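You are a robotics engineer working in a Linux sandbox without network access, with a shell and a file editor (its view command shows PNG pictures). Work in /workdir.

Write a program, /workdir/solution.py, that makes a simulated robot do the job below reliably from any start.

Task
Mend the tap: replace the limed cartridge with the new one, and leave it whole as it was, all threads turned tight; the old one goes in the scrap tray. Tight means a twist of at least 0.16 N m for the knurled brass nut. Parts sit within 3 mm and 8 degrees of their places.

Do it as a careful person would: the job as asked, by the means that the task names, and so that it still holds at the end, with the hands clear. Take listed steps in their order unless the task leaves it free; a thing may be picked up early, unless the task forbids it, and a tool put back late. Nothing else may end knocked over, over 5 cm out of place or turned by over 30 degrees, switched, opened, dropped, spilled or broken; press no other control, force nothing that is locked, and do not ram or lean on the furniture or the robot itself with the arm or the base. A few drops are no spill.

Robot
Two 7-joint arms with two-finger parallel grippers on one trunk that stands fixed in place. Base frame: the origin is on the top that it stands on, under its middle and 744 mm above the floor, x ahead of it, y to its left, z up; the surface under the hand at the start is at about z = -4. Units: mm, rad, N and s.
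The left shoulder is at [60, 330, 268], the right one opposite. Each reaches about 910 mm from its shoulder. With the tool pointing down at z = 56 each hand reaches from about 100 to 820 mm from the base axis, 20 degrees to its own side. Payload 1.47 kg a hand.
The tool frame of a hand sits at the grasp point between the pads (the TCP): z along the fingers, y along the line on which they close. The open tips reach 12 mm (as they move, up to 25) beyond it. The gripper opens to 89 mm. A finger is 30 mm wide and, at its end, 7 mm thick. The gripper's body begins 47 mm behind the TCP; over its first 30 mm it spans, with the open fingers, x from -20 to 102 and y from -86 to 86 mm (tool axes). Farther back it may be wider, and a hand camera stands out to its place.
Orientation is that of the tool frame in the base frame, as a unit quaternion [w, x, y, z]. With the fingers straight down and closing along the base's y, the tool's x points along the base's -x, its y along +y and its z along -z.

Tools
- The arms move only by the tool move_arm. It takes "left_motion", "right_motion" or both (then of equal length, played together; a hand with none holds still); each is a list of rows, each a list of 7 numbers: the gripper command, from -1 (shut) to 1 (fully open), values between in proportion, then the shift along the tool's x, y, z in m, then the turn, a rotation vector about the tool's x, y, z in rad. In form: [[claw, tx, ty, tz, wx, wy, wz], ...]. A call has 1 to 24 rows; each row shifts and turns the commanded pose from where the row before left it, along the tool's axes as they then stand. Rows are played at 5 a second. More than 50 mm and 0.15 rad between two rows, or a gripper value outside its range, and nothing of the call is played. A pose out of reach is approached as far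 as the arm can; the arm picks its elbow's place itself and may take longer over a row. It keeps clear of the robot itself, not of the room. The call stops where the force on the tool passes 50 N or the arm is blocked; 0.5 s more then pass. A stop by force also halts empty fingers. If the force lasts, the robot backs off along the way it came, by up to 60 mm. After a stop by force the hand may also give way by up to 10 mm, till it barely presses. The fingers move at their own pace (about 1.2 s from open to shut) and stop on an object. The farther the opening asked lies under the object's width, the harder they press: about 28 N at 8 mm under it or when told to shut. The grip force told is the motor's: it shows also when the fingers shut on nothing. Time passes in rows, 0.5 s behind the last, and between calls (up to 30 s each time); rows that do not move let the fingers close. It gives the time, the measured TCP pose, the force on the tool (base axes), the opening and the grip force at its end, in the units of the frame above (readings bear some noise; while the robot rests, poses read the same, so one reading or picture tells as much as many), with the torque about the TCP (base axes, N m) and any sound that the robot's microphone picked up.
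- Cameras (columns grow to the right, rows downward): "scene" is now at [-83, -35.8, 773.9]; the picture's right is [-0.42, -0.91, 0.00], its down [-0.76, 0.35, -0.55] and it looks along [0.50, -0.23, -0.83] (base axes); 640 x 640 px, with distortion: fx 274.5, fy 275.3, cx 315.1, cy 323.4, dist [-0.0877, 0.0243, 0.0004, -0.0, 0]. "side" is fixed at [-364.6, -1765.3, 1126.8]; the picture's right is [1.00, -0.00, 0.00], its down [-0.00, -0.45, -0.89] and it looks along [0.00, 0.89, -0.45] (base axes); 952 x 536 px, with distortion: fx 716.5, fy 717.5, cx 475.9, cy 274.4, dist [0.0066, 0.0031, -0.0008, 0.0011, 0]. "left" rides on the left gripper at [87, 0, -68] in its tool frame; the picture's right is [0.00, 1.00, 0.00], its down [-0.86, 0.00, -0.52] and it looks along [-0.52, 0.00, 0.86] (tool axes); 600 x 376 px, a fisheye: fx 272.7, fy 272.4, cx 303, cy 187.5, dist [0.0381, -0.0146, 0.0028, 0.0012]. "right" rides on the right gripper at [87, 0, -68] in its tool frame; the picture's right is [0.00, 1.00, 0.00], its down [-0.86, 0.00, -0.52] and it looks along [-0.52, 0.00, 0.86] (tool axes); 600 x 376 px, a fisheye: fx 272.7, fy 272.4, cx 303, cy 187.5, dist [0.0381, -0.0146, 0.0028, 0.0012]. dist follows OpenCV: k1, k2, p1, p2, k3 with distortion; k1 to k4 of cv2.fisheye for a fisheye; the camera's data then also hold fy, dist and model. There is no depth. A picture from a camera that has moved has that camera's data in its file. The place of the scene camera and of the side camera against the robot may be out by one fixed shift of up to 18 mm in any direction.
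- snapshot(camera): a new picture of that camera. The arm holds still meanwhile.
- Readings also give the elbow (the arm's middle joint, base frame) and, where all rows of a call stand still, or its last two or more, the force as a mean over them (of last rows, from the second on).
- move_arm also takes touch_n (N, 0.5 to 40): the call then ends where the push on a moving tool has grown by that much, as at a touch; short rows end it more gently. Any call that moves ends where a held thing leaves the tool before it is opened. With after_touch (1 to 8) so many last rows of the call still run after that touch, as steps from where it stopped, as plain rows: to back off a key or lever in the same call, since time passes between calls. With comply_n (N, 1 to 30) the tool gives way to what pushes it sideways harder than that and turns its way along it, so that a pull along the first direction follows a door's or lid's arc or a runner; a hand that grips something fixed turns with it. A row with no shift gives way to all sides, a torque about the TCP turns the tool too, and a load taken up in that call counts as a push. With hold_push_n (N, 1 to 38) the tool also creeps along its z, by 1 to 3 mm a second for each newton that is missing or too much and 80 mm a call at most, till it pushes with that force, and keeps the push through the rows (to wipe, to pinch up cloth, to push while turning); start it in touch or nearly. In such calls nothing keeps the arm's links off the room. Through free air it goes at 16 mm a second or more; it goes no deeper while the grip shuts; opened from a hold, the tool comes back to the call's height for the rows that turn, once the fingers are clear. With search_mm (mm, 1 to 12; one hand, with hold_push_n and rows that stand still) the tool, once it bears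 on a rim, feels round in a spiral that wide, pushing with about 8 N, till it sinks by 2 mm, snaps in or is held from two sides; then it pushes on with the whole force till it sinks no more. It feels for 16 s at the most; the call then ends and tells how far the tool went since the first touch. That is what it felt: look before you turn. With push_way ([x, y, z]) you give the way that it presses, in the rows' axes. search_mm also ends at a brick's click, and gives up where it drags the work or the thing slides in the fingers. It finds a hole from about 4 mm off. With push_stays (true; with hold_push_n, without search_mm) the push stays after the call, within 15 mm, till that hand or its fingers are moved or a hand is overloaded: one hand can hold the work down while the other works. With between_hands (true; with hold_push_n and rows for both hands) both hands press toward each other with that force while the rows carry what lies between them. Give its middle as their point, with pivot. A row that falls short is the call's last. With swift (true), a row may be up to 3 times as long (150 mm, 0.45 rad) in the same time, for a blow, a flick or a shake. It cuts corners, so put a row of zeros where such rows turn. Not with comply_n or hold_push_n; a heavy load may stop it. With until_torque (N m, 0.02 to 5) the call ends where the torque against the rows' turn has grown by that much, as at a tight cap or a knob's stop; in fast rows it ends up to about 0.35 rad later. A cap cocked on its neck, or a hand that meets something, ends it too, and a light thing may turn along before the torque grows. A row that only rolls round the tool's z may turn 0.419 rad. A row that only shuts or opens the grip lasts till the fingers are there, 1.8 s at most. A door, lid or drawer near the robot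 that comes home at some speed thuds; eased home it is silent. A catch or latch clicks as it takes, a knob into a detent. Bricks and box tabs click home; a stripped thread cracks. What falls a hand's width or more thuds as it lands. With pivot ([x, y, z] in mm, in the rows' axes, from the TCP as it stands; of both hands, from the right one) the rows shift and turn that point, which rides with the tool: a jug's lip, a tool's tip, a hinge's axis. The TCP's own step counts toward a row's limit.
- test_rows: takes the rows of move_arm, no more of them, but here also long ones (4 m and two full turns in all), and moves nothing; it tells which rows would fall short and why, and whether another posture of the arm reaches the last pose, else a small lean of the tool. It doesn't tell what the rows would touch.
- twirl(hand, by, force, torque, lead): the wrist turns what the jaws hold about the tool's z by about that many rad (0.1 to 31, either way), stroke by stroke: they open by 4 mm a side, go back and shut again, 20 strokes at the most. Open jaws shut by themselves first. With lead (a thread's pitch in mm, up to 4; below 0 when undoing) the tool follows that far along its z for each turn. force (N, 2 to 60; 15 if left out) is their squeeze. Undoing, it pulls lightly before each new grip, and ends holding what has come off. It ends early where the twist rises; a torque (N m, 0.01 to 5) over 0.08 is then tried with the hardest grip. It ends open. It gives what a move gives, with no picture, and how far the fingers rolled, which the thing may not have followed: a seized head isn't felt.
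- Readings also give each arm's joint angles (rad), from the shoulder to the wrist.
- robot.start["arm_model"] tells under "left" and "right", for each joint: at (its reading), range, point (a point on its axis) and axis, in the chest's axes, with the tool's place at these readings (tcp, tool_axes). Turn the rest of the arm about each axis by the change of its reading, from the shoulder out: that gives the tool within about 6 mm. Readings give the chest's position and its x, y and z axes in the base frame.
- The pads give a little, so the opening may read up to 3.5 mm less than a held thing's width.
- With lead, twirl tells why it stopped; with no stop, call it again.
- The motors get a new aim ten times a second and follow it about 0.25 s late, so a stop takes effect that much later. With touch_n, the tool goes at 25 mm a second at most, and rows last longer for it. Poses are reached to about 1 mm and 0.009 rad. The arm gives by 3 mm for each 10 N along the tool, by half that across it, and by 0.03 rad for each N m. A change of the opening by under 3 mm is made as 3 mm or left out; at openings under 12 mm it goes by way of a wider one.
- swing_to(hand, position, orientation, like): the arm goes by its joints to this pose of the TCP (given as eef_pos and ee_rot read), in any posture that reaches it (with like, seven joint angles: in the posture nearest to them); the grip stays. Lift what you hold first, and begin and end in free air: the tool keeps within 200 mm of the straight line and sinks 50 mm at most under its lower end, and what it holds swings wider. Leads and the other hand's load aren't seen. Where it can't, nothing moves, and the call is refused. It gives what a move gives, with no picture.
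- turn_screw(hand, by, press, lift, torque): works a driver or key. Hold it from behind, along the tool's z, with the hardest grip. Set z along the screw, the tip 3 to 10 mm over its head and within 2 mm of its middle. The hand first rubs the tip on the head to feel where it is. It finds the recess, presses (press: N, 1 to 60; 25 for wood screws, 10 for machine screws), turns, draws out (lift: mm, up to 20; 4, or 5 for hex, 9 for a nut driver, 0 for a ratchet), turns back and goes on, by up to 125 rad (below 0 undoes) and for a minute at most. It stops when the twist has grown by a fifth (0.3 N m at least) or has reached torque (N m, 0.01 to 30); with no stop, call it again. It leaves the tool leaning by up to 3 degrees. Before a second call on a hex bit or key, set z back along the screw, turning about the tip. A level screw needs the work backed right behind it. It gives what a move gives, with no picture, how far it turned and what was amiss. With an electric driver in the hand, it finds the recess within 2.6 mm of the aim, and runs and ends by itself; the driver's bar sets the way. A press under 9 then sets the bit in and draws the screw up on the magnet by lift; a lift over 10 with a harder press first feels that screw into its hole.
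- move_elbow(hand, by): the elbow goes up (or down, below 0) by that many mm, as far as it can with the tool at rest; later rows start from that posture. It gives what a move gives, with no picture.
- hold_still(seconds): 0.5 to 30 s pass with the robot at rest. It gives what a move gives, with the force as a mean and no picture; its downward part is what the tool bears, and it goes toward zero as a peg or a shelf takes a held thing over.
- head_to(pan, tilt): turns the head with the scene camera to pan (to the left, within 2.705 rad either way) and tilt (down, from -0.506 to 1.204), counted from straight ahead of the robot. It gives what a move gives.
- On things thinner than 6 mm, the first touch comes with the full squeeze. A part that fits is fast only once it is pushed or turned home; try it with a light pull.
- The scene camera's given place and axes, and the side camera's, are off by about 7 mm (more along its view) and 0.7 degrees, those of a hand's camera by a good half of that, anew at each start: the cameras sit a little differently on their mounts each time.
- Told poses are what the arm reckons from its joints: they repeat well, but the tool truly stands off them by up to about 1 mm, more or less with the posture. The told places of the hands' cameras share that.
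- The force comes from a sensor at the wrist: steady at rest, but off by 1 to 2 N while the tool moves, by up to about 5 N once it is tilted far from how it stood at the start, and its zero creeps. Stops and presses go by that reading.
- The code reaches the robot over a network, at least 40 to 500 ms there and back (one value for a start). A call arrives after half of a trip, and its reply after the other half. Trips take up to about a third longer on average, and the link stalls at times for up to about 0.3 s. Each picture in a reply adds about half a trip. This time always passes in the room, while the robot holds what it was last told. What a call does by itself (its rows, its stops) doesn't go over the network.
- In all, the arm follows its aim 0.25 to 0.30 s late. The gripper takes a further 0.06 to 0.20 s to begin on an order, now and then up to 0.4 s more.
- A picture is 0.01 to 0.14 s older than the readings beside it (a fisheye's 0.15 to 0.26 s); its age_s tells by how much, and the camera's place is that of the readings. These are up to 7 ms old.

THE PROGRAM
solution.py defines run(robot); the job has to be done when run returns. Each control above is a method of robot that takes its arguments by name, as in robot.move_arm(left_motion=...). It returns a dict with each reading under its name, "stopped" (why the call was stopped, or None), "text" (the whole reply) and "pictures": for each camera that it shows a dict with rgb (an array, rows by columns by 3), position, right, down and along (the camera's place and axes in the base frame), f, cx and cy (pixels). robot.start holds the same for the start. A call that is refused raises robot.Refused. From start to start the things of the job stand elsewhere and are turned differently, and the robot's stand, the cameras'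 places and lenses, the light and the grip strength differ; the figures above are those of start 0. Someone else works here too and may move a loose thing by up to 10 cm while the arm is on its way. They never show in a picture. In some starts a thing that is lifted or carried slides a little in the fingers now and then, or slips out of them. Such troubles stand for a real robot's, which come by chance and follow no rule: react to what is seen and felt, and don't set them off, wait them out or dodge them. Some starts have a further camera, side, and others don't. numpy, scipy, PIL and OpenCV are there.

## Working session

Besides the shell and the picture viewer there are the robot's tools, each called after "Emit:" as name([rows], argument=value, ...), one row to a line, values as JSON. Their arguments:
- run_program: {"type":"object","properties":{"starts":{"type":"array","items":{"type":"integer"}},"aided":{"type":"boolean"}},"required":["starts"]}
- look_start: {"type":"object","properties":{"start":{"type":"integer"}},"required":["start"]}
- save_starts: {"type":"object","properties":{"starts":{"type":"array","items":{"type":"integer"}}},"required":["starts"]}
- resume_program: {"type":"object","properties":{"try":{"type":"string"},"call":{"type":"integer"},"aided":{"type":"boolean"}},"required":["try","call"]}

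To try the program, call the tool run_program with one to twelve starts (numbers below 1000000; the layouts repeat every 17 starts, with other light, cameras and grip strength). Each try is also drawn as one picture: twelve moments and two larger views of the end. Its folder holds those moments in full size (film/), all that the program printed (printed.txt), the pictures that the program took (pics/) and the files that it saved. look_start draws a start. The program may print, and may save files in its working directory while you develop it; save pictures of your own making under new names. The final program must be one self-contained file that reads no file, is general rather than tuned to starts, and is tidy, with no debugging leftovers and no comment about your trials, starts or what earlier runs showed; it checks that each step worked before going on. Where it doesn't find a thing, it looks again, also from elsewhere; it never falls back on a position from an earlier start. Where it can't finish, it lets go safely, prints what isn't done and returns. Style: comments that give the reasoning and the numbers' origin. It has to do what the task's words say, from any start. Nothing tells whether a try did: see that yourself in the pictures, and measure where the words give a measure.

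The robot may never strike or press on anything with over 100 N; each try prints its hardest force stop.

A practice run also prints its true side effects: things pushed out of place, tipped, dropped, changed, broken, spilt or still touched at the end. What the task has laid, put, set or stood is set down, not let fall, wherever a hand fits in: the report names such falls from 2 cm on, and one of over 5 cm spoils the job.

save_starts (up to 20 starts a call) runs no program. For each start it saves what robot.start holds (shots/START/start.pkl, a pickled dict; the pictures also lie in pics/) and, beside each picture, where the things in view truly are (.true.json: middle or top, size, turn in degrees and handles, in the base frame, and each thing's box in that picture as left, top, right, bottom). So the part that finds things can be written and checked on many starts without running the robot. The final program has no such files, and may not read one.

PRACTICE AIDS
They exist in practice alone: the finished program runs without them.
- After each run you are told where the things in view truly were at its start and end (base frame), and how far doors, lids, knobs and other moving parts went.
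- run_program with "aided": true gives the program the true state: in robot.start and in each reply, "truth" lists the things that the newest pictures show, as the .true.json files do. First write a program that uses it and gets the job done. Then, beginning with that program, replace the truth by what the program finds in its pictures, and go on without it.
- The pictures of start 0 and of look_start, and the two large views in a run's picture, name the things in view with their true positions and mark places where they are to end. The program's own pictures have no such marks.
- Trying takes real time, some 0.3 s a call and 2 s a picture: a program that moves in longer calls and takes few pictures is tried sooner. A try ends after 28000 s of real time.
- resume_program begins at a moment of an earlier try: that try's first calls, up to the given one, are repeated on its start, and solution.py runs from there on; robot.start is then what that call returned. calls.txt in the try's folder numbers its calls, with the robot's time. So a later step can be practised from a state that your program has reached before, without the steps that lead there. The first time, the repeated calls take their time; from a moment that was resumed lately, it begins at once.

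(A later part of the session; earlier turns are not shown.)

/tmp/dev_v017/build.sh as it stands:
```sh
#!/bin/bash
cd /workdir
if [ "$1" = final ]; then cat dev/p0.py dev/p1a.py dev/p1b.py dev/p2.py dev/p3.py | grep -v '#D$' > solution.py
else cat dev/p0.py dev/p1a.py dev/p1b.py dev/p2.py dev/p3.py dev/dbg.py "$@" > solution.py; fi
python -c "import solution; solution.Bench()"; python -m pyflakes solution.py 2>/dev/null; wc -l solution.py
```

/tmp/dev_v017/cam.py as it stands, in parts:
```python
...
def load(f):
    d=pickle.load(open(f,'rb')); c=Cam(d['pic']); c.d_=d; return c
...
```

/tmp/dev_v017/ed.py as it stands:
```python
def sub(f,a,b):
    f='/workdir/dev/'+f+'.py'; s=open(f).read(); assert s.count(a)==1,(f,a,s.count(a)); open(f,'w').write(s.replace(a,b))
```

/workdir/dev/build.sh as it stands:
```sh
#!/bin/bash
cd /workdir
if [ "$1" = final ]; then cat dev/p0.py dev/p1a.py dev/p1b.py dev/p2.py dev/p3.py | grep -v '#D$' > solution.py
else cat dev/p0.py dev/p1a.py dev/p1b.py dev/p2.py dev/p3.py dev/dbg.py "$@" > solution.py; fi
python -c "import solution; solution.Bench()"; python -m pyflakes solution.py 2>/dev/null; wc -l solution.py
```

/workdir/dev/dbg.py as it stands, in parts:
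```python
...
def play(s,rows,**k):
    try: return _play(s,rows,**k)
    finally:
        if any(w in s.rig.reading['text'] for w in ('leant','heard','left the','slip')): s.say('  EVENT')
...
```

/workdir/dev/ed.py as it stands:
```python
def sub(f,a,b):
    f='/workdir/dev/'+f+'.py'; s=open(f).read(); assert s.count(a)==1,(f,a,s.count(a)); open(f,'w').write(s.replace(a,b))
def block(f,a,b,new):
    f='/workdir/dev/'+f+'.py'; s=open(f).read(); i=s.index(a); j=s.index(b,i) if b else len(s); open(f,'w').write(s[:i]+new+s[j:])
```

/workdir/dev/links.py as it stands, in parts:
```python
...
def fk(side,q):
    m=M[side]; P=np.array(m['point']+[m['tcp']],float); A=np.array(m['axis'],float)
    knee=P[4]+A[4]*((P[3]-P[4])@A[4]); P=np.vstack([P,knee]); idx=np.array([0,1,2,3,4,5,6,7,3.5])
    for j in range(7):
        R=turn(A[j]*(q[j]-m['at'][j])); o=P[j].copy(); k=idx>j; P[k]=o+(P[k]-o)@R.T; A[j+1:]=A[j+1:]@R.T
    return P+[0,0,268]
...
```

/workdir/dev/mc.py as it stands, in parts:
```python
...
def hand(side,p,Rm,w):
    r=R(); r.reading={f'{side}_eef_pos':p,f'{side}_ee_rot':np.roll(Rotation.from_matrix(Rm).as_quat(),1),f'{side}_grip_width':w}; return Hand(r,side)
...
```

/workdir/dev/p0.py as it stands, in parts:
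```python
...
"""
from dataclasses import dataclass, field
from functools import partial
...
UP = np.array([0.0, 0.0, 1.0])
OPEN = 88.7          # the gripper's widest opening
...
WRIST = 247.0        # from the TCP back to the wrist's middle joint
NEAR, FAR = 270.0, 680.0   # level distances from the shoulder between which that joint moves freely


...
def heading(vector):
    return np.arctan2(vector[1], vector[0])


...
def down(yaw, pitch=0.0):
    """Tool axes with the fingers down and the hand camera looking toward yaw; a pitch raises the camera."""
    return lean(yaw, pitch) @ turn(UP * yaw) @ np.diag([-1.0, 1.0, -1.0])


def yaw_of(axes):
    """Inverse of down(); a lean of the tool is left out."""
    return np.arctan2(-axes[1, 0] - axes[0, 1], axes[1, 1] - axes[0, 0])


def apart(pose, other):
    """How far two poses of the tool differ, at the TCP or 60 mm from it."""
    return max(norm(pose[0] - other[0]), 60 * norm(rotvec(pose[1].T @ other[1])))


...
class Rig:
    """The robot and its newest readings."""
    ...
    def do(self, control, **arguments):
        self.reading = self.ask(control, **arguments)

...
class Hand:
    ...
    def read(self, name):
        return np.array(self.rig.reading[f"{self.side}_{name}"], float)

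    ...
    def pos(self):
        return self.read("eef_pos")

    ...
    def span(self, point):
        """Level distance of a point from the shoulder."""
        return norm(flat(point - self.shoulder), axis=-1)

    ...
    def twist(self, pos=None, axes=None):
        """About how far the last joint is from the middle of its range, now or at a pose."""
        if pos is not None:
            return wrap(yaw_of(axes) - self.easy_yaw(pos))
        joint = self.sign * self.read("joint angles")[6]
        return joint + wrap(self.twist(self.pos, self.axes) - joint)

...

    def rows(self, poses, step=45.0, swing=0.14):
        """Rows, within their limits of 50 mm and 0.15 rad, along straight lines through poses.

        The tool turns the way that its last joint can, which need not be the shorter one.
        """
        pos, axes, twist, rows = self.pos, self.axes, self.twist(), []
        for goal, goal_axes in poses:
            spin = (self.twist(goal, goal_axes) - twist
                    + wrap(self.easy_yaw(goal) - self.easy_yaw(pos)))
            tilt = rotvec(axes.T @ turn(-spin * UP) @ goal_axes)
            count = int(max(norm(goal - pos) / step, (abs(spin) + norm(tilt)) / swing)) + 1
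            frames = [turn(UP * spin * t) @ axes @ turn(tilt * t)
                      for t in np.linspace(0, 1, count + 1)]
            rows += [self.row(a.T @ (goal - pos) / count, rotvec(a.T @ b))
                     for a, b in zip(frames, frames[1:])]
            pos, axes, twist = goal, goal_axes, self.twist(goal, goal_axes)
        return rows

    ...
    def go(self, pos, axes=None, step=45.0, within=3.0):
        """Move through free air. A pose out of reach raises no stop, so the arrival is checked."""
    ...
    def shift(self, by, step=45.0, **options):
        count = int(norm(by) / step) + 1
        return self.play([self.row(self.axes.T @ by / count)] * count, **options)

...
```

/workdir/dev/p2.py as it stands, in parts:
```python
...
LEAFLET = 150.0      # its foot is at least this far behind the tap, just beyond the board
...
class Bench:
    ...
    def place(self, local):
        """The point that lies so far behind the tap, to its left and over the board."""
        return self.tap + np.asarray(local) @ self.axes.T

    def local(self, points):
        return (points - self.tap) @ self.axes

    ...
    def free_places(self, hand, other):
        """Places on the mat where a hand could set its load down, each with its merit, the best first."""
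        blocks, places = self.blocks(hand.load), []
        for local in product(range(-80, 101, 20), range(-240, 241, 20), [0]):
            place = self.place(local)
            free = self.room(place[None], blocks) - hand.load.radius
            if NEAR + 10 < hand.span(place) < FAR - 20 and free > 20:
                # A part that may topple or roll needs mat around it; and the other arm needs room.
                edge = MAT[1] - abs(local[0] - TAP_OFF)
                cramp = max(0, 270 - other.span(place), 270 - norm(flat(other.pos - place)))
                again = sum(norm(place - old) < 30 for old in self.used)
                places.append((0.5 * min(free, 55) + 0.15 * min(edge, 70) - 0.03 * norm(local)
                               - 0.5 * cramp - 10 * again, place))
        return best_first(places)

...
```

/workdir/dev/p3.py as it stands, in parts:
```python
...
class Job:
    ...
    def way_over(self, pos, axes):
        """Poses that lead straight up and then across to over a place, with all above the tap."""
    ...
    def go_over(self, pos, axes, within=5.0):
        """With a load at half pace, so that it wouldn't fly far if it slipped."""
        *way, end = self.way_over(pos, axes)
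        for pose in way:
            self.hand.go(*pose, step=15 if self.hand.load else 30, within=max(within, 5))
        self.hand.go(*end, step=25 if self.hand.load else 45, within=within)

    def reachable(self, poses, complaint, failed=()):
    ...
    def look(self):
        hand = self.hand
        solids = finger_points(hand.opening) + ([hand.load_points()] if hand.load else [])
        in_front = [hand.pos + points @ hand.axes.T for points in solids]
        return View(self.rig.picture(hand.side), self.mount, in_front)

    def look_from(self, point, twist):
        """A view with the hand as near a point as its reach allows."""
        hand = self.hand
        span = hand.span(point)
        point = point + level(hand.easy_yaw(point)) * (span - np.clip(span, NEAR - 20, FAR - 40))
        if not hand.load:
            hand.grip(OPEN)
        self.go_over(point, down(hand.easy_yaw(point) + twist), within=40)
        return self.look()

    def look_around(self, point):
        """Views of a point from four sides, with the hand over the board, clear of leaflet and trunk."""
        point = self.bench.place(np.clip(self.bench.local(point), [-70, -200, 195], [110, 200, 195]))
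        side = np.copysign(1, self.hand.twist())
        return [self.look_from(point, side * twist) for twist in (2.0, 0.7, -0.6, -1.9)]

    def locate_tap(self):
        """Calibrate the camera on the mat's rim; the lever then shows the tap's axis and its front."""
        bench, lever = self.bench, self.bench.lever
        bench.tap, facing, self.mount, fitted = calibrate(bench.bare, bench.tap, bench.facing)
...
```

```bash
cd /workdir && cat > /tmp/d.py <<'E'
__name__='m'
exec(open('/workdir/dev/links.py').read())
def ik(side,q):
    P=fk(side,q); g=P[7]
    def full(x): return np.array([x[0],x[1],0,x[2],0,x[3],0])
    r=least_squares(lambda x:np.r_[fk(side,full(x))[7]-g,fk(side,full(x))[6]-P[6]],[0.6,0.2,1.7,1.2]); return full(r.x)
for q in ([2.7,-0.9,-1.7,1.7,-0.9,1.4,-1.7],[2.9,-0.6,-2.1,1.7,-0.5,1.2,2.5],[2.8,-1.1,-1.7,1.2,-1.1,1.6,-0.5],[2.8,-0.4,-1.8,2.,-0.4,1.1,2.5],[2.1,-0.1,-1.1,2.2,-0.1,1.,2.3]):
    q=np.array(q); e=ik('left',q); print(e,fk('left',q)[7].round(),[(fk('left',q+(e-q)*t)[7]-fk('left',q)[7]).round().tolist() for t in (.25,.5,.75)])
E
python /tmp/d.py; grep -nE " (129.3|248.8|123.6) s" runs/033_start109/calls.txt
cat > /tmp/diag.py <<'E'
def run(robot):
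    rig=Rig(robot); h=Hand(rig,'left'); h.claw=h.opening/OPEN*2-1
    def show(t): print(t,rig.reading['time'],h.pos,h.read('joint angles'),h.read('elbow'),[l for l in rig.reading['text'].split('\n') if not l.startswith(('left_','right_','chest','head','time'))])
    show('start')
    h.shift(UP*60); show('up')
    rig.do('move_elbow',hand='left',by=200); show('elbow')
    like=h.read('joint angles'); like[[0,1,2,4,6]]=h.sign*np.array([-heading(h.pos-h.shoulder),0,0,0,h.twist()])
    try:
        rig.do('swing_to',hand='left',position=h.pos.tolist(),orientation=h.read('ee_rot').tolist(),like=like.tolist()); show('swing')
    except Trouble as t: print(t)
E
cat dev/p0.py /tmp/diag.py > solution.py
```

```text
[0.59 0.32 0.   1.76 0.   1.07 0.  ] [518.  24. 182.] [[12.0, 55.0, 204.0], [-23.0, 38.0, 266.0], [-16.0, -4.0, 171.0]]
[0.6  0.36 0.   1.72 0.   1.1  0.  ] [515.  14. 174.] [[16.0, 27.0, 179.0], [-5.0, 17.0, 232.0], [-1.0, -6.0, 146.0]]
[0.36 0.6  0.   1.27 0.   1.23 0.  ] [662. 102. 206.] [[-35.0, 127.0, 328.0], [-131.0, 58.0, 443.0], [-76.0, -45.0, 286.0]]
[0.88 0.11 0.   2.02 0.   1.03 0.  ] [368. -48. 189.] [[11.0, 4.0, 79.0], [9.0, 3.0, 99.0], [7.0, 0.0, 63.0]]
[ 0.98 -0.04  0.    2.2   0.    1.    0.  ] [306. -36. 191.] [[1.0, -0.0, 6.0], [1.0, -0.0, 7.0], [1.0, -0.0, 5.0]]
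59:59 123.6 s move_arm
60:60 129.3 s move_arm
132:132 248.8 s move_arm
```

```bash
cd /workdir && cat > /tmp/diag.py <<'E'
def run(robot):
    rig=Rig(robot); h=Hand(rig,'left'); h.claw=h.opening/OPEN*2-1
    def show(t): print(t,rig.reading['time'],h.pos,h.read('joint angles'),h.read('elbow'),[l for l in rig.reading['text'].split('\n') if not l.startswith(('left_','right_','chest','head','time'))])
    show('start'); p=h.pos
    h.go(np.array([428,20,211.])); show('near')
    for i in range(2):
      try: rig.do('move_elbow',hand='left',by=300); show('elbow')
      except Trouble as t: print(t)
    like=h.read('joint angles'); like[[0,1,2,4,6]]=h.sign*np.array([-heading(h.pos-h.shoulder),0,0,0,h.twist()])
    try:
        rig.do('swing_to',hand='left',position=h.pos.tolist(),orientation=h.read('ee_rot').tolist(),like=like.tolist()); show('swing')
    except Trouble as t: print(t)
    h.go(p); show('back')
E
cat dev/p0.py /tmp/diag.py > solution.py
```

```text
(no output)
```

Emit:
resume_program(try="033_start109", call=132, aided=true)

```text
start 109: the program ran to its end; ended at 259 s after 5 calls; force stops 0; side effects: none; picture: runs/034_start109/film.png
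truly, at the start (base frame, mm): new cartridge middle [627.0, 165.0, 45.0], turned 12.0 degrees; chrome tap cover middle [532.0, 24.0, 98.0], turned 3.0 degrees; black tap lever middle [534.0, -5.0, 138.0], turned 3.0 degrees; scrap tray top [699.0, -18.0, 9.0], turned 3.0 degrees; basin tap body middle [533.0, -1.0, 47.0], turned 3.0 degrees; tap leaflet middle [594.0, 323.0, 126.0], turned 5.0 degrees; tap work board middle [532.0, 34.0, 6.0], turned 3.0 degrees
truly, at the end (base frame, mm): new cartridge middle [627.0, 165.0, 45.0], turned 12.0 degrees; red pressure ring middle [616.0, 80.0, 11.0], turned -123.0 degrees; knurled brass nut middle [355.0, -64.0, 23.0], turned 160.0 degrees; chrome tap cover middle [290.0, 75.0, 27.0], turned 45.0 degrees; black tap lever middle [394.0, 49.0, 14.0], turned 7.0 degrees; limed cartridge middle [532.0, 24.0, 105.0], turned 3.0 degrees; scrap tray top [699.0, -18.0, 9.0], turned 3.0 degrees; basin tap body middle [533.0, -1.0, 47.0], turned 3.0 degrees; scrap tray middle [699.0, -18.0, 18.0], turned 3.0 degrees; tap work board middle [532.0, 34.0, 6.0], turned 3.0 degrees; tap leaflet middle [594.0, 323.0, 126.0], turned 5.0 degrees
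start 248.8 [656.2  92.  211.1] [ 2.843 -1.021 -1.805  1.196 -1.005  1.562 -0.527] [320.1 357.  411. ] ["left joints allow a turn about the tool's z of: [2.618, -3.665]", 'hardest press of base, trunk or arm so far: 57 N', 'stops so far: 1']
near 250.7 [428.2  20.1 210.6] [ 2.505 -0.817 -1.452  1.986 -0.866  1.372 -0.035] [258.9 412.9 473.1] ["left joints allow a turn about the tool's z of: [3.142, -3.491]", 'heard: thud', 'hardest press of base, trunk or arm so far: 57 N', 'stops so far: 1']
elbow 252.5 [428.4  19.6 211. ] [ 2.754 -0.096 -2.016  2.046 -0.131  1.038 -0.56 ] [124.9 305.1 558.1] ['left hand out of reach, approached as far as the arm can: row 1', 'hardest press of base, trunk or arm so far: 57 N', 'stops so far: 1']
elbow 253.5 [428.4  19.7 210.7] [ 2.752 -0.098 -2.014  2.046 -0.133  1.038 -0.559] [125.  305.  556.9] ['left hand out of reach, approached as far as the arm can: row 1', 'hardest press of base, trunk or arm so far: 57 N', 'stops so far: 1']
swing 256.8 [428.7  19.7 210.5] [ 0.923  0.045 -0.215  2.046 -0.019  1.035 -0.642] [107.8 285.1 557.8] ['hardest press of base, trunk or arm so far: 57 N', 'stops so far: 1']
back 258.7 [656.4  91.9 210.7] [ 0.564  0.621 -0.267  1.25   0.145  1.267 -1.056] [246. 228. 477.] ["left joints allow a turn about the tool's z of: [2.094, -4.363]", 'hardest press of base, trunk or arm so far: 57 N', 'stops so far: 1']
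```

```bash
cd /workdir && grep -l "hardest press" runs/0{21,26,27,28,31,33}_*/printed.txt | while read f; do echo $f $(grep -o "hardest press of base, trunk or arm so far: [0-9]* N" $f | tail -1); done; python - <<'E'
exec(open('/workdir/dev/ed.py').read())
sub('p0','''NEAR, FAR = 270.0, 680.0   # level distances from the shoulder between which that joint moves freely
''','''NEAR = 270.0         # the least level distance from the shoulder at which that joint moves freely
FAR = 680.0          # and the greatest
UPRIGHT = 480.0      # with the hand this far from the shoulder, the upper arm stands upright
''')
sub('p0','''    def rows(self, poses''','''    def wound_up(self):
        """Whether the upper arm has rolled by near a quarter turn, which swings the elbow out and down."""
        return abs(self.read("joint angles")[2]) > 1.3

    def unwind(self):
        """With the upper arm upright, the first joint can take over the third's turn while the tool rests."""
        self.rig.do("move_elbow", hand=self.side, by=300)
        like = self.read("joint angles")
        like[[0, 2]] = like[0] + like[2], 0
        self.rig.do("swing_to", hand=self.side, position=self.pos.tolist(),
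                    orientation=self.read("ee_rot").tolist(), like=like.tolist())

    def rows(self, poses''')
sub('p3','''        *way, end = self.way_over(pos, axes)
        for pose in way:
            self.hand.go(*pose, step=15 if self.hand.load else 30, within=max(within, 5))
        self.hand.go(*end, step=25 if self.hand.load else 45, within=within)
''','''        hand = self.hand
        *way, end = self.way_over(pos, axes)
        pace = 25 if hand.load else 45
        for pose in way:
            hand.go(*pose, step=0.6 * pace, within=max(within, 5))
        hand.play(hand.rows([end], pace))
        if hand.wound_up():
            self.unwind(end, pace)
        if apart((hand.pos, hand.axes), end) > within:
            hand.go(*end, step=pace, within=within)

    def unwind(self, pose, pace):
        """A detour along the board: a wound-up arm falls short, and its low elbow may sweep the leaflet."""
        hand, (pos, axes) = self.hand, pose
        print('UNWIND', hand.read("joint angles"), hand.pos) #D
        upright, height = down(yaw_of(axes)), self.bench.local(pos)[2] + 20
        spots = self.bench.place([[0, left, height] for left in range(-300, 301, 20)])
        hand.go(min(spots, key=lambda spot: abs(hand.span(spot) - UPRIGHT) + 0.1 * norm(spot - pos)),
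                upright, pace, within=40)
        with suppress(Trouble):   # if the swing is refused, the job goes on as it is
            hand.unwind()
        print('UNWOUND', hand.read("joint angles"), hand.pos) #D
        hand.go(pos, upright, pace, within=40)
''')
sub('p0','''from dataclasses import''','''from contextlib import suppress
from dataclasses import''')
sub('p2','''                again = sum(''','''                if self.local(hand.shoulder)[0] > LEAFLET:   # stretched out, the arm would be low over it
                    cramp = max(cramp, hand.span(place) - (FAR - 100))
                again = sum(''')
E
dev/build.sh
```

```text
runs/033_start109/printed.txt hardest press of base, trunk or arm so far: 57 N
1652 solution.py
```

Emit:
save_starts(starts=[5001,5002,5003,5004,5005,5006,5007,5008,5009,5010,5011,5012,5013,5014,5015,5016,5017,5018,5019,5020])

```text
shots/5001: start.pkl, pics/000_scene.true.json, pics/000_right.true.json, pics/000_left.true.json, pics/000_side.true.json
shots/5002: start.pkl, pics/000_scene.true.json, pics/000_right.true.json, pics/000_left.true.json, pics/000_side.true.json
shots/5003: start.pkl, pics/000_scene.true.json, pics/000_right.true.json, pics/000_left.true.json, pics/000_side.true.json
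shots/5004: start.pkl, pics/000_scene.true.json, pics/000_right.true.json, pics/000_left.true.json, pics/000_side.true.json
shots/5005: start.pkl, pics/000_scene.true.json, pics/000_right.true.json, pics/000_left.true.json, pics/000_side.true.json
shots/5006: start.pkl, pics/000_scene.true.json, pics/000_right.true.json, pics/000_left.true.json, pics/000_side.true.json
shots/5007: start.pkl, pics/000_scene.true.json, pics/000_right.true.json, pics/000_left.true.json, pics/000_side.true.json
shots/5008: start.pkl, pics/000_scene.true.json, pics/000_right.true.json, pics/000_left.true.json, pics/000_side.true.json
shots/5009: start.pkl, pics/000_scene.true.json, pics/000_right.true.json, pics/000_left.true.json, pics/000_side.true.json
shots/5010: start.pkl, pics/000_scene.true.json, pics/000_right.true.json, pics/000_left.true.json, pics/000_side.true.json
shots/5011: start.pkl, pics/000_scene.true.json, pics/000_right.true.json, pics/000_left.true.json, pics/000_side.true.json
shots/5012: start.pkl, pics/000_scene.true.json, pics/000_right.true.json, pics/000_left.true.json, pics/000_side.true.json
shots/5013: start.pkl, pics/000_scene.true.json, pics/000_right.true.json, pics/000_left.true.json, pics/000_side.true.json
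shots/5014: start.pkl, pics/000_scene.true.json, pics/000_right.true.json, pics/000_left.true.json, pics/000_side.true.json
shots/5015: start.pkl, pics/000_scene.true.json, pics/000_right.true.json, pics/000_left.true.json, pics/000_side.true.json
shots/5016: start.pkl, pics/000_scene.true.json, pics/000_right.true.json, pics/000_left.true.json, pics/000_side.true.json
shots/5017: start.pkl, pics/000_scene.true.json, pics/000_right.true.json, pics/000_left.true.json, pics/000_side.true.json
shots/5018: start.pkl, pics/000_scene.true.json, pics/000_right.true.json, pics/000_left.true.json, pics/000_side.true.json
shots/5019: start.pkl, pics/000_scene.true.json, pics/000_right.true.json, pics/000_left.true.json, pics/000_side.true.json
shots/5020: start.pkl, pics/000_scene.true.json, pics/000_right.true.json, pics/000_left.true.json, pics/000_side.true.json
```

Emit:
save_starts(starts=[5021,5022,5023,5024,5025,5026,5027,5028,5029,5030,5031,5032,5033,5034,5035,5036,5037,5038,5039,123])

```text
shots/5021: start.pkl, pics/000_scene.true.json, pics/000_right.true.json, pics/000_left.true.json, pics/000_side.true.json
shots/5022: start.pkl, pics/000_scene.true.json, pics/000_right.true.json, pics/000_left.true.json, pics/000_side.true.json
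shots/5023: start.pkl, pics/000_scene.true.json, pics/000_right.true.json, pics/000_left.true.json, pics/000_side.true.json
shots/5024: start.pkl, pics/000_scene.true.json, pics/000_right.true.json, pics/000_left.true.json, pics/000_side.true.json
shots/5025: start.pkl, pics/000_scene.true.json, pics/000_right.true.json, pics/000_left.true.json, pics/000_side.true.json
shots/5026: start.pkl, pics/000_scene.true.json, pics/000_right.true.json, pics/000_left.true.json, pics/000_side.true.json
shots/5027: start.pkl, pics/000_scene.true.json, pics/000_right.true.json, pics/000_left.true.json, pics/000_side.true.json
shots/5028: start.pkl, pics/000_scene.true.json, pics/000_right.true.json, pics/000_left.true.json, pics/000_side.true.json
shots/5029: start.pkl, pics/000_scene.true.json, pics/000_right.true.json, pics/000_left.true.json, pics/000_side.true.json
shots/5030: start.pkl, pics/000_scene.true.json, pics/000_right.true.json, pics/000_left.true.json, pics/000_side.true.json
shots/5031: start.pkl, pics/000_scene.true.json, pics/000_right.true.json, pics/000_left.true.json, pics/000_side.true.json
shots/5032: start.pkl, pics/000_scene.true.json, pics/000_right.true.json, pics/000_left.true.json, pics/000_side.true.json
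shots/5033: start.pkl, pics/000_scene.true.json, pics/000_right.true.json, pics/000_left.true.json, pics/000_side.true.json
shots/5034: start.pkl, pics/000_scene.true.json, pics/000_right.true.json, pics/000_left.true.json, pics/000_side.true.json
shots/5035: start.pkl, pics/000_scene.true.json, pics/000_right.true.json, pics/000_left.true.json, pics/000_side.true.json
shots/5036: start.pkl, pics/000_scene.true.json, pics/000_right.true.json, pics/000_left.true.json, pics/000_side.true.json
shots/5037: start.pkl, pics/000_scene.true.json, pics/000_right.true.json, pics/000_left.true.json, pics/000_side.true.json
shots/5038: start.pkl, pics/000_scene.true.json, pics/000_right.true.json, pics/000_left.true.json, pics/000_side.true.json
shots/5039: start.pkl, pics/000_scene.true.json, pics/000_right.true.json, pics/000_left.true.json, pics/000_side.true.json
shots/123: start.pkl, pics/000_scene.true.json, pics/000_right.true.json, pics/000_left.true.json, pics/000_side.true.json
```

```bash
cd /workdir && python dev/stands.py | grep -v " 7 facing"; python - <<'E'
import pickle,numpy as np,collections
L=pickle.load(open('/workdir/dev/lay.pkl','rb')); G=collections.defaultdict(list)
for l in L:
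    k=next((k for k in G if k[0]==l[0]%17 and np.hypot(k[1]-l[1][0],k[2]-l[1][1])<10),(l[0]%17,int(l[1][0]),int(l[1][1]),int(np.degrees(l[2])))); G[k].append(l[0])
for k in sorted(G): print(k,G[k])
E
```

```text
21 incomplete
123 4 facing 100 tap [464.  68.] L shoulder [328. 352.] spans tap/new/tray [481. 422. 608.] other [567. 619. 671.] leaf [288.  34.]
5002 4 facing 100 tap [464.  68.] L shoulder [328. 352.] spans tap/new/tray [481. 421. 608.] other [567. 620. 671.] leaf [288.  34.]
135
(0, 265, -102, 14) [0, 17, 34, 51, 68, 85, 5015, 5032]
(1, 249, -153, 10) [1, 18, 35, 52, 69, 86, 5016, 5033]
(2, 280, -133, 12) [2, 19, 36, 53, 70, 87, 5017, 5034]
(3, 311, -176, -10) [20, 54, 88, 5035]
(3, 403, 175, -55) [3, 37, 71, 5001, 5018]
(4, 296, -17, 10) [4, 38, 55, 72, 89, 5019, 5036]
(4, 463, 68, 100) [123, 5002]
(5, 249, 0, 32) [5, 22, 39, 56, 73, 90, 5003, 5020, 5037]
(6, 366, 162, -59) [6, 23, 40, 57, 74, 91, 5004, 5021, 5038]
(7, 532, 24, 93) [7, 24, 41, 58, 75, 92, 5005, 5022, 5039]
(8, 268, -190, -1) [8, 25, 42, 59, 76, 93, 5006, 5023]
(9, 424, 192, -57) [9, 26, 43, 60, 94, 5007, 5024]
(10, 232, -93, 4) [10, 27, 44, 61, 78, 5008, 5025]
(10, 332, -86, 4) [95]
(11, 288, -34, 8) [11, 28, 45, 62, 96, 5009, 5026]
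(11, 357, -176, 8) [79]
(12, 303, -128, -8) [12, 46, 63, 80, 5010, 5027]
(12, 373, 193, -53) [29]
(13, 257, -84, 5) [13, 30, 47, 64, 81, 5011, 5028]
(14, 377, 167, -47) [14, 31, 48, 65, 82, 5012, 5029]
(15, 415, 199, -50) [15, 32, 49, 66, 83, 5013, 5030]
(16, 247, -82, 1) [16, 33, 50, 67, 84, 5014, 5031]
```

Emit:
run_program(starts=[109,5005,5022,5002,5001,29], aided=true)

```text
start 109: the program ran to its end; ended at 716 s after 406 calls; force stops 0; side effects: none; picture: runs/037_start109/film.png
truly, at the start (base frame, mm): new cartridge middle [627.0, 165.0, 45.0], turned 12.0 degrees; chrome tap cover middle [532.0, 24.0, 98.0], turned 3.0 degrees; black tap lever middle [534.0, -5.0, 138.0], turned 3.0 degrees; scrap tray top [699.0, -18.0, 9.0], turned 3.0 degrees; basin tap body middle [533.0, -1.0, 47.0], turned 3.0 degrees; tap leaflet middle [594.0, 323.0, 126.0], turned 5.0 degrees; tap work board middle [532.0, 34.0, 6.0], turned 3.0 degrees
truly, at the end (base frame, mm): new cartridge middle [533.0, 24.0, 105.0], turned 0.0 degrees; chrome tap cover middle [532.0, 24.0, 98.0], turned 59.0 degrees; black tap lever middle [535.0, -5.0, 138.0], turned 6.0 degrees; limed cartridge middle [697.0, -17.0, 49.0], turned -107.0 degrees; scrap tray top [700.0, -18.0, 9.0], turned 3.0 degrees; basin tap body middle [534.0, 0.0, 47.0], turned 3.0 degrees; scrap tray middle [700.0, -18.0, 18.0], turned 3.0 degrees; tap work board middle [532.0, 34.0, 6.0], turned 3.0 degrees; tap leaflet middle [594.0, 323.0, 126.0], turned 5.0 degrees

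start 5005: the program ran to its end; ended at 627 s after 388 calls; force stops 0; side effects: none; picture: runs/037_start5005/film.png
truly, at the start (base frame, mm): new cartridge middle [627.0, 165.0, 49.0], turned 12.0 degrees; chrome tap cover middle [532.0, 24.0, 102.0], turned 3.0 degrees; black tap lever middle [534.0, -5.0, 143.0], turned 3.0 degrees; scrap tray top [699.0, -18.0, 14.0], turned 3.0 degrees; basin tap body middle [533.0, -1.0, 52.0], turned 3.0 degrees; tap leaflet middle [594.0, 323.0, 131.0], turned 5.0 degrees; tap work board middle [532.0, 34.0, 11.0], turned 3.0 degrees
truly, at the end (base frame, mm): new cartridge middle [533.0, 24.0, 109.0], turned -1.0 degrees; chrome tap cover middle [533.0, 24.0, 102.0], turned 58.0 degrees; black tap lever middle [534.0, -5.0, 143.0], turned 2.0 degrees; limed cartridge middle [699.0, -19.0, 53.0], turned -107.0 degrees; scrap tray top [700.0, -18.0, 14.0], turned 3.0 degrees; basin tap body middle [534.0, 0.0, 52.0], turned 3.0 degrees; scrap tray middle [700.0, -18.0, 23.0], turned 3.0 degrees; tap work board middle [532.0, 34.0, 11.0], turned 3.0 degrees; tap leaflet middle [594.0, 323.0, 131.0], turned 5.0 degrees

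start 5022: the program ran to its end; ended at 643 s after 401 calls; force stops 0; side effects: none; picture: runs/037_start5022/film.png
truly, at the start (base frame, mm): new cartridge middle [627.0, 165.0, 43.0], turned 12.0 degrees; chrome tap cover middle [532.0, 24.0, 96.0], turned 3.0 degrees; black tap lever middle [534.0, -5.0, 136.0], turned 3.0 degrees; scrap tray top [699.0, -18.0, 8.0], turned 3.0 degrees; basin tap body middle [533.0, -1.0, 46.0], turned 3.0 degrees; tap leaflet middle [594.0, 323.0, 125.0], turned 5.0 degrees; tap work board middle [532.0, 34.0, 5.0], turned 3.0 degrees
truly, at the end (base frame, mm): new cartridge middle [532.0, 24.0, 103.0], turned 0.0 degrees; chrome tap cover middle [532.0, 24.0, 96.0], turned 24.0 degrees; black tap lever middle [535.0, -5.0, 136.0], turned 6.0 degrees; limed cartridge middle [698.0, -19.0, 47.0], turned -106.0 degrees; scrap tray top [700.0, -19.0, 8.0], turned 3.0 degrees; basin tap body middle [533.0, 0.0, 46.0], turned 3.0 degrees; scrap tray middle [700.0, -19.0, 17.0], turned 3.0 degrees; tap work board middle [532.0, 34.0, 5.0], turned 3.0 degrees; tap leaflet middle [594.0, 323.0, 125.0], turned 5.0 degrees

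start 5002: the program ran to its end; ended at 824 s after 407 calls; force stops 0; side effects: none; picture: runs/037_start5002/film.png
truly, at the start (base frame, mm): new cartridge middle [444.0, 157.0, 51.0], turned -68.0 degrees; chrome tap cover middle [463.0, 69.0, 104.0], turned 10.0 degrees; black tap lever middle [468.0, 40.0, 144.0], turned 10.0 degrees; scrap tray top [605.0, 61.0, 16.0], turned 92.0 degrees; tap leaflet middle [380.0, 346.0, 132.0], turned 8.0 degrees; basin tap body middle [467.0, 44.0, 54.0], turned 10.0 degrees; tap work board middle [462.0, 78.0, 13.0], turned 10.0 degrees
truly, at the end (base frame, mm): new cartridge middle [463.0, 69.0, 111.0], turned -106.0 degrees; chrome tap cover middle [463.0, 69.0, 104.0], turned 92.0 degrees; black tap lever middle [469.0, 40.0, 144.0], turned 10.0 degrees; limed cartridge middle [606.0, 60.0, 55.0], turned -126.0 degrees; scrap tray top [605.0, 61.0, 16.0], turned 92.0 degrees; scrap tray middle [605.0, 61.0, 24.0], turned 92.0 degrees; basin tap body middle [468.0, 44.0, 54.0], turned 10.0 degrees; tap work board middle [462.0, 78.0, 13.0], turned 10.0 degrees; tap leaflet middle [380.0, 346.0, 132.0], turned 8.0 degrees

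start 5001: the program ran to its end; ended at 670 s after 380 calls; force stops 0; side effects: none; picture: runs/037_start5001/film.png
truly, at the start (base frame, mm): new cartridge middle [410.0, 58.0, 46.0], turned 126.0 degrees; chrome tap cover middle [403.0, 175.0, 99.0], turned -145.0 degrees; black tap lever middle [386.0, 199.0, 139.0], turned -145.0 degrees; scrap tray top [239.0, 122.0, 10.0], turned -145.0 degrees; basin tap body middle [389.0, 196.0, 48.0], turned -145.0 degrees; tap work board middle [409.0, 167.0, 7.0], turned -145.0 degrees; scrap tray middle [239.0, 122.0, 19.0], turned -145.0 degrees; tap leaflet middle [603.0, -20.0, 127.0], turned -142.0 degrees
truly, at the end (base frame, mm): new cartridge middle [404.0, 175.0, 106.0], turned 79.0 degrees; chrome tap cover middle [404.0, 175.0, 99.0], turned -177.0 degrees; black tap lever middle [388.0, 200.0, 139.0], turned -148.0 degrees; limed cartridge middle [246.0, 116.0, 50.0], turned 48.0 degrees; scrap tray top [240.0, 122.0, 10.0], turned -145.0 degrees; scrap tray middle [240.0, 122.0, 19.0], turned -145.0 degrees; basin tap body middle [390.0, 196.0, 48.0], turned -145.0 degrees; tap work board middle [409.0, 167.0, 7.0], turned -145.0 degrees; tap leaflet middle [603.0, -20.0, 127.0], turned -142.0 degrees

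start 29: the program ran to its end; ended at 837 s after 570 calls; force stops 0; side effects: none; picture: runs/037_start29/film.png
truly, at the start (base frame, mm): new cartridge middle [403.0, 42.0, 51.0], turned 37.0 degrees; chrome tap cover middle [374.0, 194.0, 104.0], turned -143.0 degrees; black tap lever middle [357.0, 218.0, 144.0], turned -143.0 degrees; scrap tray top [212.0, 136.0, 16.0], turned -143.0 degrees; tap leaflet middle [533.0, -40.0, 132.0], turned -140.0 degrees; basin tap body middle [359.0, 214.0, 54.0], turned -143.0 degrees; tap work board middle [380.0, 186.0, 13.0], turned -143.0 degrees; scrap tray middle [212.0, 136.0, 24.0], turned -143.0 degrees
truly, at the end (base frame, mm): new cartridge middle [374.0, 195.0, 111.0], turned -12.0 degrees; chrome tap cover middle [374.0, 195.0, 104.0], turned 179.0 degrees; black tap lever middle [356.0, 218.0, 144.0], turned -143.0 degrees; limed cartridge middle [215.0, 131.0, 55.0], turned 36.0 degrees; scrap tray top [212.0, 136.0, 16.0], turned -143.0 degrees; scrap tray middle [212.0, 136.0, 24.0], turned -143.0 degrees; basin tap body middle [359.0, 214.0, 54.0], turned -143.0 degrees; tap work board middle [380.0, 187.0, 13.0], turned -143.0 degrees; tap leaflet middle [533.0, -40.0, 132.0], turned -140.0 degrees
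```

```bash
cd /workdir; for d in runs/035_*; do echo "== $d"; grep -E "^(UNW|Trying|Stopped|Not done|The tap|Going|RETRY not|AIM)" $d/printed.txt | cut -c1-150; grep -o "hardest press of base, trunk or arm so far: [0-9]* N" $d/printed.txt | tail -1; done; for s in 109 5005 5022; do python dev/links.py 035_start$s left 594,323,126,5 | grep -o "gap [0-9]*" | sort -k2 -n | head -1; done;  python dev/links.py 035_start5002 left 380,346,133,8 | grep -o "gap [0-9]*" | sort -k2 -n | head -1
```

```text
== runs/035_*grep: runs/035_*/printed.txt: No such file or directory
grep: runs/035_*/printed.txt: No such file or directory
Traceback (most recent call last):
  File "/workdir/dev/links.py", line 18, in <module>
    for i,l in enumerate(open(f'/workdir/runs/{dd}/joints.txt')):
                         ~~~~^^^^^^^^^^^^^^^^^^^^^^^^^^^^^^^^^^
FileNotFoundError: [Errno 2] No such file or directory: '/workdir/runs/035_start109/joints.txt'
Traceback (most recent call last):
  File "/workdir/dev/links.py", line 18, in <module>
    for i,l in enumerate(open(f'/workdir/runs/{dd}/joints.txt')):
                         ~~~~^^^^^^^^^^^^^^^^^^^^^^^^^^^^^^^^^^
FileNotFoundError: [Errno 2] No such file or directory: '/workdir/runs/035_start5005/joints.txt'
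Traceback (most recent call last):
  File "/workdir/dev/links.py", line 18, in <module>
    for i,l in enumerate(open(f'/workdir/runs/{dd}/joints.txt')):
                         ~~~~^^^^^^^^^^^^^^^^^^^^^^^^^^^^^^^^^^
FileNotFoundError: [Errno 2] No such file or directory: '/workdir/runs/035_start5022/joints.txt'
Traceback (most recent call last):
  File "/workdir/dev/links.py", line 18, in <module>
    for i,l in enumerate(open(f'/workdir/runs/{dd}/joints.txt')):
                         ~~~~^^^^^^^^^^^^^^^^^^^^^^^^^^^^^^^^^^
FileNotFoundError: [Errno 2] No such file or directory: '/workdir/runs/035_start5002/joints.txt'
```

```bash
cd /workdir && ls runs | tail -20 && grep -E "^(UNW|Trying|Stopped|AIM)" runs/037_*/printed.txt | head -40; grep "hardest press" runs/037_*/printed.txt | head
```

```text
032_start109
032_start110
032_start111
032_start112
032_start113
032_start114
032_start115
032_start116
032_start117
032_start118
032_start123
033_start109
033_start123
034_start109
037_start109
037_start29
037_start5001
037_start5002
037_start5005
037_start5022
runs/037_start109/printed.txt:UNWIND [ 2.728 -0.88  -1.744  1.655 -0.88   1.384 -1.667] [533.1  24.2 185.6]
runs/037_start109/printed.txt:UNWOUND [ 7.120e-01  7.500e-02 -1.900e-02  2.009e+00 -2.000e-03  1.065e+00
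runs/037_start109/printed.txt:Trying again: the cover is not where it was.
runs/037_start109/printed.txt:AIM lever pic 28 merit 0.58 [532.0, 24.9, 124.2] tilt 0 err [0.0, 0.5, -1.3] truetilt 0 dyaw -0.2
runs/037_start109/printed.txt:AIMED 3.357770516592746
runs/037_start29/printed.txt:UNWIND [ 2.154  1.098 -2.124  2.391  0.86   1.559  1.422] [372.7 194.1 224.9]
runs/037_start29/printed.txt:UNWOUND [ 0.888  0.007 -0.853  1.986  0.003  1.148  1.824] [534.7 313.4 245.5]
runs/037_start29/printed.txt:UNWIND [ 2.414  0.808 -2.218  2.426  0.635  1.325  0.81 ] [373.4 194.8 227.1]
runs/037_start29/printed.txt:UNWOUND [ 0.332  0.009 -0.298  1.974  0.003  1.162  1.002] [534.6 314.1 247. ]
runs/037_start29/printed.txt:Trying again: the cover does not go onto the tap.
runs/037_start29/printed.txt:AIM lever pic 30 merit 0.80 [375.6, 192.5, 133.0] tilt 0 err [2.0, -1.8, 1.5] truetilt 0 dyaw -0.2
runs/037_start29/printed.txt:AIMED 0.37753992590988944
runs/037_start5001/printed.txt:UNWIND [ 1.869 -0.763 -1.482  2.107 -0.735  1.033 -0.297] [543.  219.6 201.2]
runs/037_start5001/printed.txt:UNWOUND [ 0.197  0.037 -0.066  2.018  0.     1.084 -0.871] [535.2 267.7 222.2]
runs/037_start5001/printed.txt:AIM lever pic 23 merit 0.74 [404.8, 173.9, 128.8] tilt 0 err [0.9, -1.3, 2.3] truetilt 0 dyaw 0.5
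runs/037_start5001/printed.txt:AIMED -2.3471132070642526
runs/037_start5002/printed.txt:Trying again: the ring is not where it was.
runs/037_start5002/printed.txt:UNWIND [ 1.829  0.145 -1.304  2.021  0.161  1.086  1.246] [462.   69.2 217.6]
runs/037_start5002/printed.txt:UNWOUND [ 0.702  0.024 -0.126  1.988 -0.002  1.122  1.377] [463.   69.  237.5]
runs/037_start5002/printed.txt:AIM lever pic 29 merit 0.56 [463.6, 67.9, 131.3] tilt 0 err [-0.6, -1.2, -0.2] truetilt 0 dyaw -0.5
runs/037_start5002/printed.txt:AIMED -0.059022782482680315
runs/037_start5005/printed.txt:UNWIND [ 1.576  0.949 -1.503  1.627  0.956  1.485  1.63 ] [532.1  25.7 203.7]
runs/037_start5005/printed.txt:UNWOUND [ 0.726  0.051 -0.037  1.991  0.005  1.096  2.32 ] [433.3  21.3 225. ]
runs/037_start5005/printed.txt:AIM lever pic 23 merit 0.60 [533.8, 24.1, 129.8] tilt 0 err [0.3, -0.4, -0.7] truetilt 0 dyaw -1.0
runs/037_start5005/printed.txt:AIMED -1.3212003780976551
runs/037_start5022/printed.txt:AIM lever pic 28 merit 0.58 [530.9, 25.0, 123.0] tilt 0 err [-0.9, 0.7, -0.5] truetilt 0 dyaw 0.3
runs/037_start5022/printed.txt:AIMED 3.54296497984554
```

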